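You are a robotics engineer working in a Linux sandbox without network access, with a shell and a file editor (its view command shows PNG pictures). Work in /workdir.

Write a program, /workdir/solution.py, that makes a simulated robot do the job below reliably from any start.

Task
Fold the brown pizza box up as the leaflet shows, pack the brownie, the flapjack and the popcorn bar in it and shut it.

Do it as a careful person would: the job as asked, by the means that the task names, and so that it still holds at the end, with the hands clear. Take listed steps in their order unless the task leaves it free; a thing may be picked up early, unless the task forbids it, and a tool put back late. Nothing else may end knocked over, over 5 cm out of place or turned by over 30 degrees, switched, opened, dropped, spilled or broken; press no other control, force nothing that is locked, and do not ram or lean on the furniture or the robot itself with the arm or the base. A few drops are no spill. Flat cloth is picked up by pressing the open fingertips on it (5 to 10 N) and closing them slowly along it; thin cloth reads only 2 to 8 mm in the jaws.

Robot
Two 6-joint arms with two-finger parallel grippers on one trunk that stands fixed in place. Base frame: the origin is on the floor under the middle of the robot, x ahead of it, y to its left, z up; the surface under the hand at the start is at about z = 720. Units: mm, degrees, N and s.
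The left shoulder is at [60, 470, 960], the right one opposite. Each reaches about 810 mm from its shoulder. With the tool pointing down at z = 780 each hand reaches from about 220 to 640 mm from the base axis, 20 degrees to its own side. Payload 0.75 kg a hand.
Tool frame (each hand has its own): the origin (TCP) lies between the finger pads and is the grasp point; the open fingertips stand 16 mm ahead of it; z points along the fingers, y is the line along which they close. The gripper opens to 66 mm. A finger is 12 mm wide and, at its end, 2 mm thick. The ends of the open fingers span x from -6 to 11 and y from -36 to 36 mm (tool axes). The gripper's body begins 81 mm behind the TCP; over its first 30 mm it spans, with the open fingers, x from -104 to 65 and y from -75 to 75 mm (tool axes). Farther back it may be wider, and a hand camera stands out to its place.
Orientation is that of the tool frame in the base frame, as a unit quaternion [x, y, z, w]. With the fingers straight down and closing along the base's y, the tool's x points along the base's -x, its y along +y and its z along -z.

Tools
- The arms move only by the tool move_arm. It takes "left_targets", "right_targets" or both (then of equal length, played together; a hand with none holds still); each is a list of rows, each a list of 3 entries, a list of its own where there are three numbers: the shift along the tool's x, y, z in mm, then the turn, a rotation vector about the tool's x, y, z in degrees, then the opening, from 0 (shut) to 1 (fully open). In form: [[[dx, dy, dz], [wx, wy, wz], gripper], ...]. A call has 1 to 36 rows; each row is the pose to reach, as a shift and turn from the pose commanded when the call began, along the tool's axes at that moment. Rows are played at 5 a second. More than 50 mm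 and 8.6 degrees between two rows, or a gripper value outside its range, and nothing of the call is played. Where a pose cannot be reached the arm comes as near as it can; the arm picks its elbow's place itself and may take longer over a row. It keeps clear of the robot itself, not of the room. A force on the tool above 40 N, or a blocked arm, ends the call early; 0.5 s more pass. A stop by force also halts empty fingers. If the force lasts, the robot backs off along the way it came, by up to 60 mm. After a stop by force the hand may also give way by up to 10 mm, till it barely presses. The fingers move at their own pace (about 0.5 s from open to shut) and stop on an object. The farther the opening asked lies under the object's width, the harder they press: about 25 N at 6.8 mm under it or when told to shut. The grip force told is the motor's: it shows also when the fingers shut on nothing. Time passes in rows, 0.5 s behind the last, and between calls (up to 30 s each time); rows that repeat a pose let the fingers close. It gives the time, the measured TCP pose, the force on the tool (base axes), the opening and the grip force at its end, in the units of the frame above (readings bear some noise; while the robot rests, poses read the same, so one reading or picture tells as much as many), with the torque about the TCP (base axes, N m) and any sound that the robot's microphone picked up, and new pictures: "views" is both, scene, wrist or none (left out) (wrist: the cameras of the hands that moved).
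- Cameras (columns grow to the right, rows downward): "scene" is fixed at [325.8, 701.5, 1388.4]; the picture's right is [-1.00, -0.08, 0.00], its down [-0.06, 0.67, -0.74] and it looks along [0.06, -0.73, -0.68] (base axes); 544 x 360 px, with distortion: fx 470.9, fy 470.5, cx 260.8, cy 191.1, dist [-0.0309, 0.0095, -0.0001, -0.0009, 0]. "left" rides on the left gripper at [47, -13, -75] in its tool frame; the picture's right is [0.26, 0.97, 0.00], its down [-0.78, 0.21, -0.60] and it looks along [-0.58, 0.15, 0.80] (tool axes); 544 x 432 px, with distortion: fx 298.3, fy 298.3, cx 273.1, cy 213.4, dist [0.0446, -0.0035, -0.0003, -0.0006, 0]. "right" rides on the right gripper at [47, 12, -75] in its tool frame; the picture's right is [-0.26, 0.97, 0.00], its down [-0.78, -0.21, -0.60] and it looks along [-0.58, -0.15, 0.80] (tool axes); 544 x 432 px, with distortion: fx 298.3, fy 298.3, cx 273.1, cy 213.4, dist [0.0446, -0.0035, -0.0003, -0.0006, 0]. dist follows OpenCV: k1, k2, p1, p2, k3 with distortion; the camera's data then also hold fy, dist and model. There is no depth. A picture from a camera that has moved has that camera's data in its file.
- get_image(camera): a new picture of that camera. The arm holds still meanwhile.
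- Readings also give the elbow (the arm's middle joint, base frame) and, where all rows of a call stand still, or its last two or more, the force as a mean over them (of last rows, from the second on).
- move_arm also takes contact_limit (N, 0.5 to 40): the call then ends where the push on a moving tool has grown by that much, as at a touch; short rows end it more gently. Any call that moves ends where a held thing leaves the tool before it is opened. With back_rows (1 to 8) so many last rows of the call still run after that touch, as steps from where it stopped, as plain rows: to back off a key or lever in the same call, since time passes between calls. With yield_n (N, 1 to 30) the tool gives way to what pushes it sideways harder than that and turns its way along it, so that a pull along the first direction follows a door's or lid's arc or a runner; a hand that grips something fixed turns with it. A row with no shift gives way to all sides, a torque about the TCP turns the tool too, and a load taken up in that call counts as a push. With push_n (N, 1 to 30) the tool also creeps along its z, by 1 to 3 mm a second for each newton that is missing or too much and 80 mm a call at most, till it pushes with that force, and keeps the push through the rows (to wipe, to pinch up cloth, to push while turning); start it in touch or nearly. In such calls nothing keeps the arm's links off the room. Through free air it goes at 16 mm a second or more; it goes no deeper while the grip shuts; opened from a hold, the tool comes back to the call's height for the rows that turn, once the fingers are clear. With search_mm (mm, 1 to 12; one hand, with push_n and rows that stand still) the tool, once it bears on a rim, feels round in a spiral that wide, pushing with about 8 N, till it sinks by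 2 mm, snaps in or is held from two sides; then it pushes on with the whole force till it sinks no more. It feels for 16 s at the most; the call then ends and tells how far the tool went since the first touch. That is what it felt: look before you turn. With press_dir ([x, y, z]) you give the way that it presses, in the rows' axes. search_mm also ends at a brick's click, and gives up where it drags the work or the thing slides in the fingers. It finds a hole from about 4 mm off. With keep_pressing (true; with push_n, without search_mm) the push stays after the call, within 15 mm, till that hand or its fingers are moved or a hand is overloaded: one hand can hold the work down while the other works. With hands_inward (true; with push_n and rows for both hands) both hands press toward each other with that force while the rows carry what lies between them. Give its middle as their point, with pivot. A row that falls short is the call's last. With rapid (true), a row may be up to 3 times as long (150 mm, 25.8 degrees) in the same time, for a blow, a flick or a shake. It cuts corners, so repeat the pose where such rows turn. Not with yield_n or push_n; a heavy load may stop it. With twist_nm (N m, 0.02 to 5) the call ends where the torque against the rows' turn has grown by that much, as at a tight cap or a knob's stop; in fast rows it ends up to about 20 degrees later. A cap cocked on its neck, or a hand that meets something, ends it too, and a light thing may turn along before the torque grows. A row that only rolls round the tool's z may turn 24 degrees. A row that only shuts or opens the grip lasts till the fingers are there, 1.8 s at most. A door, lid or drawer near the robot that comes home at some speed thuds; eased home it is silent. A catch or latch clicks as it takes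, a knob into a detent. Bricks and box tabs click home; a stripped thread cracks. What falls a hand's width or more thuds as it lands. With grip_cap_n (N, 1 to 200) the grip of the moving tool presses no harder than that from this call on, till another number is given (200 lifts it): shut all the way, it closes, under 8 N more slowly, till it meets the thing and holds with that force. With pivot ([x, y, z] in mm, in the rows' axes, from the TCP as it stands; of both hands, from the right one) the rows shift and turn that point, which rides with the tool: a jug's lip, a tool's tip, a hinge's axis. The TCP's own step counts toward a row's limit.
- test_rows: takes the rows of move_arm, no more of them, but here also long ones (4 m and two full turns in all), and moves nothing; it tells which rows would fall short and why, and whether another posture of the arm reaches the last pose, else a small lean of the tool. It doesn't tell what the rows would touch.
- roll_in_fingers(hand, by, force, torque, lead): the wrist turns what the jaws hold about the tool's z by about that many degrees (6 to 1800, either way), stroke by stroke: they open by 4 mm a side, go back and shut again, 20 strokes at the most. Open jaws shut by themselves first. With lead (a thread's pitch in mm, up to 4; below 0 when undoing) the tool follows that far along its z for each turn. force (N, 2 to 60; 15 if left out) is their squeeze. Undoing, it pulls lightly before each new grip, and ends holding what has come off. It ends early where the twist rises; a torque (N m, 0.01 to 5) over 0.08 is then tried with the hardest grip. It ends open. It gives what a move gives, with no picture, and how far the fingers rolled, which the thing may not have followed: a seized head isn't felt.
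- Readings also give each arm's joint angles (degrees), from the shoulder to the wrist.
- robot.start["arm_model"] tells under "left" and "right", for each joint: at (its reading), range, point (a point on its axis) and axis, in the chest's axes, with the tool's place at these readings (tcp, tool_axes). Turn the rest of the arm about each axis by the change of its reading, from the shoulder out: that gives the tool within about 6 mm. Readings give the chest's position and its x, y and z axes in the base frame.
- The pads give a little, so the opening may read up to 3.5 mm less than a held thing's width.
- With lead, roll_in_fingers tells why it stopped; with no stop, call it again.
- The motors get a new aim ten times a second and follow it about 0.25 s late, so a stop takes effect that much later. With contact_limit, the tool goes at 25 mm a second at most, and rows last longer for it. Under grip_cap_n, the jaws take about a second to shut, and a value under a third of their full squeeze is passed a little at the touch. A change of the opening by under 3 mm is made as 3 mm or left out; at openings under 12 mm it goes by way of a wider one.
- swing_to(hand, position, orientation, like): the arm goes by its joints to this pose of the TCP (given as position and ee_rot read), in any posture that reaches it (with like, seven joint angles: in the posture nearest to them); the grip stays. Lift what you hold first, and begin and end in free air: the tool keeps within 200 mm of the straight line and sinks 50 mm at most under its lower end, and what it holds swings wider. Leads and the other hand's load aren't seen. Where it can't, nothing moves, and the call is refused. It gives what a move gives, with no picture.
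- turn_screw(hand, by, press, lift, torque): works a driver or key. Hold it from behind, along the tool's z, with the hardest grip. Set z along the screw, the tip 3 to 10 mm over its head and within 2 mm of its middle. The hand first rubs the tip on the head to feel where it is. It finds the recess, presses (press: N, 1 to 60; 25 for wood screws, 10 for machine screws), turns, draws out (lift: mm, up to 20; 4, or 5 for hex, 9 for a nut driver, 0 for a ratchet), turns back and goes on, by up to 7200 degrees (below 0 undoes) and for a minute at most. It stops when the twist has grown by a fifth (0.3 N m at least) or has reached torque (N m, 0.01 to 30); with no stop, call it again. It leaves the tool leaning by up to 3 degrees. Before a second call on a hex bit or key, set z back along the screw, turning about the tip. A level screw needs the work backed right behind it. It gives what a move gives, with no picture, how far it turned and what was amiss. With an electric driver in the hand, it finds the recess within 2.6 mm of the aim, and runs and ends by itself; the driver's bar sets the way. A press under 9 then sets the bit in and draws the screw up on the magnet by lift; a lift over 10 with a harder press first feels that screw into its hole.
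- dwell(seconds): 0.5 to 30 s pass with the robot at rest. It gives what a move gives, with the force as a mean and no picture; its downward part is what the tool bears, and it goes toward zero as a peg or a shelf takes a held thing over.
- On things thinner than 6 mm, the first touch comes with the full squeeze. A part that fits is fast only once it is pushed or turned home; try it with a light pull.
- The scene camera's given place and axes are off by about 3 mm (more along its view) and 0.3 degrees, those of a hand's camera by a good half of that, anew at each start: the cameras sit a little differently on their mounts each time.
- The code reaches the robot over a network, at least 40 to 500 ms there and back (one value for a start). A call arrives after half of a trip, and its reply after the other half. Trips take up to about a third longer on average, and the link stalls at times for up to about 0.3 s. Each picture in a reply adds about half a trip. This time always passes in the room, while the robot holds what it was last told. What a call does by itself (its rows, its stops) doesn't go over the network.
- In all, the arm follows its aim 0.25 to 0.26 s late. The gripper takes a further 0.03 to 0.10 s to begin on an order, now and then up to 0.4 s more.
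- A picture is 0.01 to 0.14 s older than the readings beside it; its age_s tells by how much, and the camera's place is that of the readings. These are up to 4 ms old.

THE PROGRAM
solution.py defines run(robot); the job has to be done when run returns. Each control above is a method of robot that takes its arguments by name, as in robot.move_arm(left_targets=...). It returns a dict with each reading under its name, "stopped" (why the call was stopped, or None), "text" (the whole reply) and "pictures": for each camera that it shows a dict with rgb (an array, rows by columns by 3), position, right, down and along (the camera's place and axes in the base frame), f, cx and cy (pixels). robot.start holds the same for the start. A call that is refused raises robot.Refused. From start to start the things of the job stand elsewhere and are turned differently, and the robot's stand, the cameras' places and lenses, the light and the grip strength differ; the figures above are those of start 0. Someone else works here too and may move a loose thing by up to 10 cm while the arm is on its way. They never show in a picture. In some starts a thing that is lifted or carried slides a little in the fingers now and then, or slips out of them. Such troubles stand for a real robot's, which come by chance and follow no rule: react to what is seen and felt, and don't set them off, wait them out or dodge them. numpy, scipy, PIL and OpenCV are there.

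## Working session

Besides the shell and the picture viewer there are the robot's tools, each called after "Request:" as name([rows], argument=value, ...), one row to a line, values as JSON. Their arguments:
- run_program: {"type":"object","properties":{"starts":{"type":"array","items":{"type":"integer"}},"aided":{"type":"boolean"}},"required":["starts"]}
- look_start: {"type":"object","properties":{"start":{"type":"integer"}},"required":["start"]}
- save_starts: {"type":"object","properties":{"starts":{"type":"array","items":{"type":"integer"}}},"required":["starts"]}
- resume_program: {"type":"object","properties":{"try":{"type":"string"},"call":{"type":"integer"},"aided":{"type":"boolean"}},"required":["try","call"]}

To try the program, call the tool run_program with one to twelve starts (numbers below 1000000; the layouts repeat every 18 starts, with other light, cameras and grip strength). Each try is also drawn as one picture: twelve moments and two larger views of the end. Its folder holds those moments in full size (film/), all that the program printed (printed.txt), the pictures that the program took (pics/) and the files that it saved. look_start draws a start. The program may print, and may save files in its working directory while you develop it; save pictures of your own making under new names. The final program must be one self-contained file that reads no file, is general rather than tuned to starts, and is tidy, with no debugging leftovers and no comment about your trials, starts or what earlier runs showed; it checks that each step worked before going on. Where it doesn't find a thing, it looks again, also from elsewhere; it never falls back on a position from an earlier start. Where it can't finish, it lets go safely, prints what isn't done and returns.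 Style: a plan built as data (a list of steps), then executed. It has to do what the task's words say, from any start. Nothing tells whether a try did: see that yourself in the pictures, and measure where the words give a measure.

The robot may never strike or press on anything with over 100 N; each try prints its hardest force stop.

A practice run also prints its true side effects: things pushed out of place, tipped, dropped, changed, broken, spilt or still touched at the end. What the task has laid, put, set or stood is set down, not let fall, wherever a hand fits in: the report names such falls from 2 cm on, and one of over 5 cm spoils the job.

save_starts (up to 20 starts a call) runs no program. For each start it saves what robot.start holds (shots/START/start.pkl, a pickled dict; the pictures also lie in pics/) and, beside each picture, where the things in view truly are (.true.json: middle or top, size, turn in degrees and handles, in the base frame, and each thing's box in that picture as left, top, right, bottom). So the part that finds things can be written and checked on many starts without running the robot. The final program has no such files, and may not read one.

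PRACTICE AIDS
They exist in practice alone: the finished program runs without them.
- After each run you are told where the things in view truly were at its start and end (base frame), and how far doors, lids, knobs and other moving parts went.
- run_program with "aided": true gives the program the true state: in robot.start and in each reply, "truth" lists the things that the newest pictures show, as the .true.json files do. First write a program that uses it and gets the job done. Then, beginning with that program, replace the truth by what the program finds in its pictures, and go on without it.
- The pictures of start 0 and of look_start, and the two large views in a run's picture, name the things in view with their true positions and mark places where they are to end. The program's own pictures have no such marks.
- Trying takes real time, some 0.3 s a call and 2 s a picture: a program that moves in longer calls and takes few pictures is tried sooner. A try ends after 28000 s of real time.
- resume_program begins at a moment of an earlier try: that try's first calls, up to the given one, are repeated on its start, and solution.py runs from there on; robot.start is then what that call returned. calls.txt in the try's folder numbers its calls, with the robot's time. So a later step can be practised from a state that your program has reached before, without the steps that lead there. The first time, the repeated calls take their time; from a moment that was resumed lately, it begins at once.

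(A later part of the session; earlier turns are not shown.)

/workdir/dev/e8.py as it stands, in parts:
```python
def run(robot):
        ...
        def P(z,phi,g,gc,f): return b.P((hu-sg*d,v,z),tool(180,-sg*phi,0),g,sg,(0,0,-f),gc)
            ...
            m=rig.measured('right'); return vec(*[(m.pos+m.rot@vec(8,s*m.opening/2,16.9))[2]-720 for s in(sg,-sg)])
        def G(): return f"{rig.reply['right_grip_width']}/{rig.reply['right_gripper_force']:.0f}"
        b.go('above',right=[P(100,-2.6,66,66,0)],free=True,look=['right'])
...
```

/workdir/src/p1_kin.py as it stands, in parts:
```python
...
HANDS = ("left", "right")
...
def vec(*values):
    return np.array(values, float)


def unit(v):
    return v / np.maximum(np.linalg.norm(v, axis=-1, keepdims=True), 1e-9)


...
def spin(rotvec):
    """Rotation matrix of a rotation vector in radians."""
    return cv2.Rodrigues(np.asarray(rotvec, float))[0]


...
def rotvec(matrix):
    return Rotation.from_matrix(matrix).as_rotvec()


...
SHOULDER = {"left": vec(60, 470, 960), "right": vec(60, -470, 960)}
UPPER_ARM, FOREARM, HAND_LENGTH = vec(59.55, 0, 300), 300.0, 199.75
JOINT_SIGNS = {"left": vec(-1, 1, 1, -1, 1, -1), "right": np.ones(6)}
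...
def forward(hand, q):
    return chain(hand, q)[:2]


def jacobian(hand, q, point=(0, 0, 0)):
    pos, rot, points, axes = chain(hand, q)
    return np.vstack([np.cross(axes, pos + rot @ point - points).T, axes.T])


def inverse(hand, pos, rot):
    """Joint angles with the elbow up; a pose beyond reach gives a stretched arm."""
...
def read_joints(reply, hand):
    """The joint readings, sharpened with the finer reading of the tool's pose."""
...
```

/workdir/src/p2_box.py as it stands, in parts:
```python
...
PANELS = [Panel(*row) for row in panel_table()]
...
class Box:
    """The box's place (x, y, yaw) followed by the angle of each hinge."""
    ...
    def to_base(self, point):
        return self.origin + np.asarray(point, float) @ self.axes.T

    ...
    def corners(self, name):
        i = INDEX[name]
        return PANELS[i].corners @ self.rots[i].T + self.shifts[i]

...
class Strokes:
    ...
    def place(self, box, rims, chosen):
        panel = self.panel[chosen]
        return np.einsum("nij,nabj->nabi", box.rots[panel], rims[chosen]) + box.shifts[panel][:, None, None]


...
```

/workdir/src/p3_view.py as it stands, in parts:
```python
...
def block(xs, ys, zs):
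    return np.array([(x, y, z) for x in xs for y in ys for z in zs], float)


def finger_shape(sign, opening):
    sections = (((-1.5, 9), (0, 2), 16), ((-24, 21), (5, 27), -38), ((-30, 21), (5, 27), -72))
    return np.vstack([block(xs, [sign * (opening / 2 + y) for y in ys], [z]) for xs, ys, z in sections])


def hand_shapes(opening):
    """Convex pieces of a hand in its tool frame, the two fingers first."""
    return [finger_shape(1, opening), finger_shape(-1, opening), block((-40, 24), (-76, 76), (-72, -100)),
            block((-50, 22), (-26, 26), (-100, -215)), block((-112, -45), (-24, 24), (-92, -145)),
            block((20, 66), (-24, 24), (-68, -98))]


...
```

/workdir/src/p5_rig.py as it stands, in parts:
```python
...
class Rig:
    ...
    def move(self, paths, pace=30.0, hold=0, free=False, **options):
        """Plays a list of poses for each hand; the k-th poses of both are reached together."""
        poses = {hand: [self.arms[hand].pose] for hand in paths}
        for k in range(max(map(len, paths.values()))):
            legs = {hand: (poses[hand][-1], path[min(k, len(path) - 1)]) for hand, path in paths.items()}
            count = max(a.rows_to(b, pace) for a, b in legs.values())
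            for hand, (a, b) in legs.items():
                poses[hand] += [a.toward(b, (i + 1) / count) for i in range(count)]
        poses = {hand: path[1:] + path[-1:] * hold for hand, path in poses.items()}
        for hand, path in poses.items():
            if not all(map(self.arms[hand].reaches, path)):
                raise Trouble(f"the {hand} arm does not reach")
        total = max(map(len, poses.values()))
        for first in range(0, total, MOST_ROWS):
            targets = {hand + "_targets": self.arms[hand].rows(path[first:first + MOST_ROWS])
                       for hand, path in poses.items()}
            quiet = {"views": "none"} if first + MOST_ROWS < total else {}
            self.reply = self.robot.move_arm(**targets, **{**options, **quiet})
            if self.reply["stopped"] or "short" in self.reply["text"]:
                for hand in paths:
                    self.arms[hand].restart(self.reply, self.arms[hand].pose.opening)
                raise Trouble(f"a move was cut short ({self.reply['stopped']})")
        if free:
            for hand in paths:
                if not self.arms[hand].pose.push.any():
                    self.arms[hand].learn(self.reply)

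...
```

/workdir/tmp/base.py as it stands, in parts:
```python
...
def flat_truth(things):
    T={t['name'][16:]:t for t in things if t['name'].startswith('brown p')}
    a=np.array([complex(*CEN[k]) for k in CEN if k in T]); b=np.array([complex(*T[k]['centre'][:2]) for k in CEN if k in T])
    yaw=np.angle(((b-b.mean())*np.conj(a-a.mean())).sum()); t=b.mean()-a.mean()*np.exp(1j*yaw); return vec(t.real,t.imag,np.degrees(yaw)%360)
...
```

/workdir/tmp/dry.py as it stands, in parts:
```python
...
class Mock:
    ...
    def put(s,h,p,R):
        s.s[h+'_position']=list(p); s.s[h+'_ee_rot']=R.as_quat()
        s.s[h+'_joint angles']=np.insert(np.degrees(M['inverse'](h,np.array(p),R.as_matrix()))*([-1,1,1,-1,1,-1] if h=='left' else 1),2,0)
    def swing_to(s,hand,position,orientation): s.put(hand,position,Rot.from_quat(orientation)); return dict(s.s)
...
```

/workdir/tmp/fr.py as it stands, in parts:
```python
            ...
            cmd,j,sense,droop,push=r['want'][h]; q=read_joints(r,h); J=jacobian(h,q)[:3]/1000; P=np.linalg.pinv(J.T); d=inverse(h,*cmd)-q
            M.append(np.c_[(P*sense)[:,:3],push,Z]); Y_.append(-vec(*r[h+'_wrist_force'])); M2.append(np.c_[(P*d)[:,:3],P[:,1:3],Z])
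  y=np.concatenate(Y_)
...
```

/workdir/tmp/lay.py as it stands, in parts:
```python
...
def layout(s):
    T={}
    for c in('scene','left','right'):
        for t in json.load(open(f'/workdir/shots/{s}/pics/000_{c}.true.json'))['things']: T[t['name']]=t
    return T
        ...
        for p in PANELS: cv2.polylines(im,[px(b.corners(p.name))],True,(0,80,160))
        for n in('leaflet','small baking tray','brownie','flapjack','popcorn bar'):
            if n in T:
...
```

```bash
cd /workdir && cat > dev/sim.py <<'E'
# local MuJoCo stand-in for the robot; vision is replaced by an oracle
import sys,os,glob,pickle,json,time,mujoco,copy
__name__='sim'; exec(open('/workdir/tmp/lay.py').read())
def S(v,k=1e-3): return ' '.join('%.6g'%(x*k) for x in np.ravel(v))
LEAF={0:(692,-143,-100)}
BARN=('brownie','flapjack','popcorn bar')
class Sim:
    class Refused(Exception): pass
    def __init__(s,start,catch=True):
        s.rng=g=np.random.default_rng(start); T=layout(start%18); place=flat_truth(T.values()); s.catch=catch
        flat=Box(np.r_[place,np.zeros(14)]); far=max(flat.corners(p.name)[:,0].max() for p in PANELS)
        s.leaf=vec(*T['leaflet']['centre'][:2],T['leaflet']['yaw']) if 'leaflet' in T else vec(*LEAF.get(start%18,(max(far+110,place[0]+310),place[1],-90)))
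        tray=T.get('small baking tray',T['flapjack']); s.tray=vec(*tray['centre'][:2],tray['yaw'])
        s.k=g.uniform(.25,.36)/176; mu=g.uniform(.4,.55); asset=''
        def panel(p,org):
            nonlocal asset; c=p.corners; n=p.name; own=c[0] if p.parent else vec(0,0,0); area=cv2.contourArea(c[:,:2].astype('f4'))
            if len(c)==4 and n!='flap': geom=f'type="box" pos="{S(c.mean(0)-own)}" size="{S(np.ptp(c,axis=0)/2+1.5*Z)}"'
            else: asset+=f'<mesh name="{n}" vertex="{S(np.vstack([c-own+1.5*Z,c-own-1.5*Z]))}"/>'; geom=f'type="mesh" mesh="{n}"'
            head=f'pos="{S(own-org)}"><joint name="{n}" axis="{S(p.axis,1)}" range="{-.8 if "ear" in n else -.035} 3.05" armature="4e-5" damping="0.004"/>' if p.parent else f'pos="{S([*place[:2],720])}" euler="0 0 {np.radians(place[2])}"><freejoint name="box"/>'
            return f'<body name="{n}" {head}<geom name="{n}" {geom} mass="{area*5e-7}"/>'+''.join(panel(q,own) for q in PANELS if q.parent==n)+'</body>'
        box=panel(PANELS[0],0); arms=act=eq=''; s.K={}
        for sg in(1,-1): asset+=f'<mesh name="f{sg}" vertex="{S(finger_shape(sg,0)+np.outer(finger_shape(sg,0)[:,2]>0,.6*Z))}"/>'
        for b,h in enumerate(HANDS):
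            K=s.K[h]=vec(75,330,270,70,50,10.4)*g.uniform(.85,1.15,6); fr=vec(.36,3.5,2.3,.15,.13,.06)*g.uniform(.7,1.25,6); ct=f'contype="{2<<b}" conaffinity="{1+(4>>b)}"'
            J=lambda i,ax:f'<joint name="{h}{i}" axis="{S(ax,1)}" armature="{[.1,.4,.4,.05,.05,.02][i]}" damping="{[7,22,18,4,4,.8][i]}" frictionloss="{fr[i]}" solimpfriction=".999 .9999 .001" solreffriction=".004 1"/>'
            M=lambda p,m:f'<inertial pos="{S(p)}" mass="{m}" diaginertia=".003 .003 .003"/>'
            hand=''.join(f'<geom name="{h} {n}" type="box" pos="{S(c.mean(0)+HAND_LENGTH*Z)}" size="{S(np.ptp(c,axis=0)/2)}" {ct}/>' for n,c in zip(('rail','body','d405','cam'),hand_shapes(0)[2:]))
            hand+=''.join(f'<body pos="{S(HAND_LENGTH*Z)}" gravcomp="1"><joint name="{h}f{sg}" type="slide" axis="0 {sg} 0" range="0 .033" armature=".25" damping="60" frictionloss=".4"/><geom name="{h} finger{sg}" type="mesh" mesh="f{sg}" mass=".05" priority="1" friction="{g.uniform(.72,.85)} .003" condim="4" {ct}/></body>' for sg in(1,-1))
            arms+=f'<body pos="{S(SHOULDER[h])}" gravcomp="1">{J(0,Z)}{J(1,Y)}{M(200*Z,.8)}<body pos="{S(UPPER_ARM)}" gravcomp="1">{J(2,Y)}{M(150*Z,.7)}<geom name="{h} arm" type="capsule" fromto="0 0 0 0 0 .3" size=".035" {ct}/><body pos="0 0 .3" gravcomp="1">{J(3,Z)}{J(4,Y)}{J(5,Z)}{M(80*Z,.6)}{hand}</body></body></body>'
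            act+=''.join(f'<position joint="{h}{i}" kp="{K[i]}"/>' for i in range(6))+f'<position joint="{h}f1" kp="14800" forcerange="-50 50"/>'; eq+=f'<joint joint1="{h}f1" joint2="{h}f-1" solref=".004 1" solimp=".99 .999 .001"/>'
        asset+=f'<mesh name="leaf" vertex="{S([(x,y,z) for x in(-210,210) for y,z in((-96,0),(96,0),(96,265))])}"/>'
        bars=''.join(f'<body name="{n}" pos="{S(T[n]["centre"])}" euler="0 0 {np.radians(T[n]["yaw"])}"><freejoint/><geom name="{n}" type="box" size=".059 .019 .012" mass=".07"/></body>' for n in BARN if n in T)
        s.m=m=mujoco.MjModel.from_xml_string(f'''<mujoco><compiler angle="radian"/><option timestep=".002" cone="elliptic" impratio="30" integrator="implicitfast"><flag multiccd="enable"/></option>
<default><geom friction="{mu}" solref=".004 1" solimp=".99 .999 .001"/></default><asset>{asset}</asset><worldbody><geom name="table" type="plane" pos="0 0 .72" size="2 2 1"/>
<geom name="platform" type="box" pos="0 0 .8" size=".185 .6 .025"/><geom name="leaflet" type="mesh" mesh="leaf" pos="{S([*s.leaf[:2],720])}" euler="0 0 {np.radians(s.leaf[2])}"/>
<geom name="tray" type="box" pos="{S([*s.tray[:2],722])}" euler="0 0 {np.radians(s.tray[2])}" size=".08 .11 .002"/>{arms}{box}{bars}</worldbody><actuator>{act}</actuator><equality>{eq}</equality></mujoco>''')
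        s.d=d=mujoco.MjData(m); st=pickle.load(open(f'/workdir/shots/{start%18}/start.pkl','rb'))
        s.adr=np.array([m.joint(p.name).qposadr[0] for p in PANELS[1:]]); s.jid=np.array([m.joint(p.name).id for p in PANELS[1:]])
        m.jnt_stiffness[s.jid]=[s.k*np.linalg.norm(p.corners[0]-p.corners[-1]) for p in PANELS[1:]]
        s.v=dict(rest=np.zeros(14),top=np.zeros(14),lock=np.zeros(14,bool),cmd={},cap={h:25 for h in HANDS},g={h:66. for h in HANDS},aim={},t=0.)
        for b,h in enumerate(HANDS):
            q=read_joints(st,h); d.qpos[8*b:8*b+8]=[*q,.033,.033]; d.ctrl[7*b:7*b+7]=[*q,.033]; s.v['cmd'][h]=forward(h,q); s.v['aim'][h]=q
        mujoco.mj_forward(m,d); s.hits={}; s.peak=np.zeros(14); s.sound=''; s.start=s.reply()
    def save(s): return copy.deepcopy((s.d.qpos,s.d.qvel,s.d.ctrl,s.v))
    def load(s,x): s.d.qpos[:],s.d.qvel[:],s.d.ctrl[:],s.v=copy.deepcopy(x); s.tick(); s.start=s.reply()
    def q(s,h): b=8*HANDS.index(h); return s.d.qpos[b:b+6].copy()
    def box(s):
        b=s.d.body('bottom'); R=b.xmat.reshape(3,3); return Box(np.r_[b.xpos[:2]*1000,np.degrees(np.arctan2(R[1,0],R[0,0]))%360,np.degrees(s.d.qpos[s.adr])])
    def bars(s): return [(s.d.body(n).xpos*1000,np.degrees(np.arctan2(*s.d.body(n).xmat[[3,0]]))) for n in BARN if mujoco.mj_name2id(s.m,1,n)>0]
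    def force(s,h): b=7*HANDS.index(h); return -np.linalg.pinv(jacobian(h,s.q(h))[:3].T/1000)@(s.d.actuator_force[b:b+6]-(s.m.dof_damping*s.d.qvel)[b//7*8:][:6])
    def tick(s):
        v,m,d=s.v,s.m,s.d; th=np.degrees(d.qpos[s.adr]); r=v['rest']; s.peak=np.maximum(s.peak,th)
        r[:]=np.maximum(r,np.minimum(.6*(th-14),1e9)); v['top']=np.maximum(v['top'],r); r[:]=np.minimum(r,th+14+.3*r); r+=np.maximum(.6*th-r,0)*(th>8)*.02/20
        for ids,on in(([0,1,2],th[:3].min()>80 and th[:3].sum()>264),([3,4],s.catch and th[3:5].sum()>176 and th[3]>80)):
            if on and not v['lock'][ids[0]]: v['lock'][ids]=True; s.sound='sound: a click'
        m.qpos_spring[s.adr]=np.radians(np.where(v['lock'],th+3*(90-th),r))
        for b,h in enumerate(HANDS):
            c=d.ctrl[7*b:7*b+7]; c[:6]+=(v['aim'][h]-c[:6])*.12; rate=.02*(.066 if v['cap'][h]>=25 or v['g'][h]/2000>c[6] else .033)
            c[6]+=np.clip((v['g'][h] if v['g'][h]>0 else -6.8)/2000-c[6],-rate,rate); c[6]=max(c[6],d.qpos[8*b+6]-.004); m.actuator_forcerange[7*b+6,0]=-2*min(v['cap'][h],25)
        mujoco.mj_step(m,d,10); v['t']+=.02
    def note(s):
        f=np.zeros(6)
        for i,(a,b) in enumerate(s.d.contact.geom):
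            if max(s.m.geom_contype[a],s.m.geom_contype[b])>1 or 0<min(a,b)<4 and s.m.geom(max(a,b)).name not in BARN:
                mujoco.mj_contactForce(s.m,s.d,i,f); k=tuple(s.m.geom(x).name for x in sorted((a,b))); s.hits[k]=max(s.hits.get(k,0),f[0])
    def wait(s,t):
        for i in range(round(t/.02)): s.tick()
        s.note()
    def reply(s,stopped=None):
        r=dict(time=s.v['t'],stopped=stopped,text='time\n'+s.sound,pictures={}); s.sound=''
        for b,h in enumerate(HANDS):
            q=s.q(h); p,R=forward(h,q)
            r.update({h+'_position':p,h+'_ee_rot':Rotation.from_matrix(R).as_quat(),h+'_joint angles':np.insert(np.degrees(q)*JOINT_SIGNS[h],2,0),h+'_wrist_force':s.force(h),h+'_torque':np.zeros(3),h+'_grip_width':round(max(s.d.qpos[8*b+6]*2000,0),1),h+'_gripper_force':round(abs(s.d.actuator_force[7*b+6])/2,1)})
        return r
    def get_image(s,camera): s.wait(.3); return dict(pictures={})
    def swing_to(s,hand,position,orientation):
        c=s.v['cmd'][hand]=vec(*position),Rotation.from_quat(orientation).as_matrix(); a,b=s.v['aim'][hand],inverse(hand,*c)
        for x in np.linspace(0,1,20): s.v['aim'][hand]=a+x*(b-a); s.wait(.1)
        s.wait(.5); return s.reply()
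    def dwell(s,seconds): s.wait(seconds); return s.reply()
    def move_arm(s,views=None,grip_cap_n=None,**k):
        T={h:k.pop(h+'_targets') for h in HANDS if h+'_targets' in k}; assert not k,k; v=s.v; s.wait(.3); c0=dict(v['cmd']); stop=None
        for h,R in T.items():
            if grip_cap_n: v['cap'][h]=grip_cap_n
            for a,b in zip([[[0,0,0],[0,0,0],0]]+R,R):
                if not(len(R)<=36 and np.linalg.norm(np.subtract(a[0],b[0]))<50 and np.degrees(np.linalg.norm(rotvec(spin(np.radians(a[1])).T@spin(np.radians(b[1])))))<8.6): raise s.Refused(f'row too long {a} {b}')
        for i in range(len(R)):
            a=dict(v['aim'])
            for h in T: p,w,g=T[h][i]; v['cmd'][h]=c0[h][0]+c0[h][1]@p,c0[h][1]@spin(np.radians(w)); v['g'][h]=66*g
            b={h:inverse(h,*v['cmd'][h]) for h in T}
            for j in range(10):
                for h in T: v['aim'][h]=a[h]+(b[h]-a[h])*(j+1)/10
                s.tick()
            s.note()
            if max(np.linalg.norm(s.force(h)) for h in T)>40:
                stop='force'
                for h in T: v['aim'][h]=s.q(h); v['cmd'][h]=forward(h,s.q(h))
                break
        s.wait(.5); return s.reply(stop)
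    def draw(s,eye=(330,0,130),at=(0,0,40),f=330,size=(400,300)):
        from scipy.spatial import ConvexHull
        B=s.box(); eye,at=B.to_base(eye),B.to_base(at); z=unit(at-eye); x=unit(np.cross(z,Z)); A=np.c_[x,np.cross(z,x),z]; m,d=s.m,s.d; F=[]
        for i in range(2,m.ngeom):
            if m.geom_type[i]==7: k=m.geom_dataid[i]; V=m.mesh_vert[m.mesh_vertadr[k]:][:m.mesh_vertnum[k]]
            elif m.geom_type[i]==6: V=block(*[(-a,a) for a in m.geom_size[i]])
            else: continue
            F.append((((d.geom_xpos[i]+V@d.geom_xmat[i].reshape(3,3).T)*1000-eye)@A,{2:(200,120,90),4:(90,170,90)}.get(m.geom_contype[i],(110,160,220) if i>3 else(200,200,200))))
        im=np.full((size[1],size[0],3),255,'uint8'); D=np.full(im.shape[:2],1e9); yy,xx=np.mgrid[:size[1],:size[0]]; ray=np.dstack([(xx-size[0]/2)/f,(yy-size[1]/2)/f,np.ones_like(xx)])
        for V,col in F:
            if V[:,2].min()<20: continue
            H=ConvexHull(V); P=V[:,:2]/V[:,2:]*f+vec(*size)/2
            for t,e in zip(H.simplices,H.equations):
                if e[3]<=0: continue
                k=np.nonzero(cv2.fillConvexPoly(np.zeros(D.shape,'uint8'),P[t].round().astype('i4'),1)); dep=np.clip(-e[3]/(ray[k]@e[:3]),V[t,2].min(),V[t,2].max()); o=dep<D[k]; k=k[0][o],k[1][o]; D[k]=dep[o]; im[k]=vec(*col)*(.72+.28*(A@e[:3])@unit(vec(-.3,.5,1)))
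        return im
E
```

```text
(no output)
```

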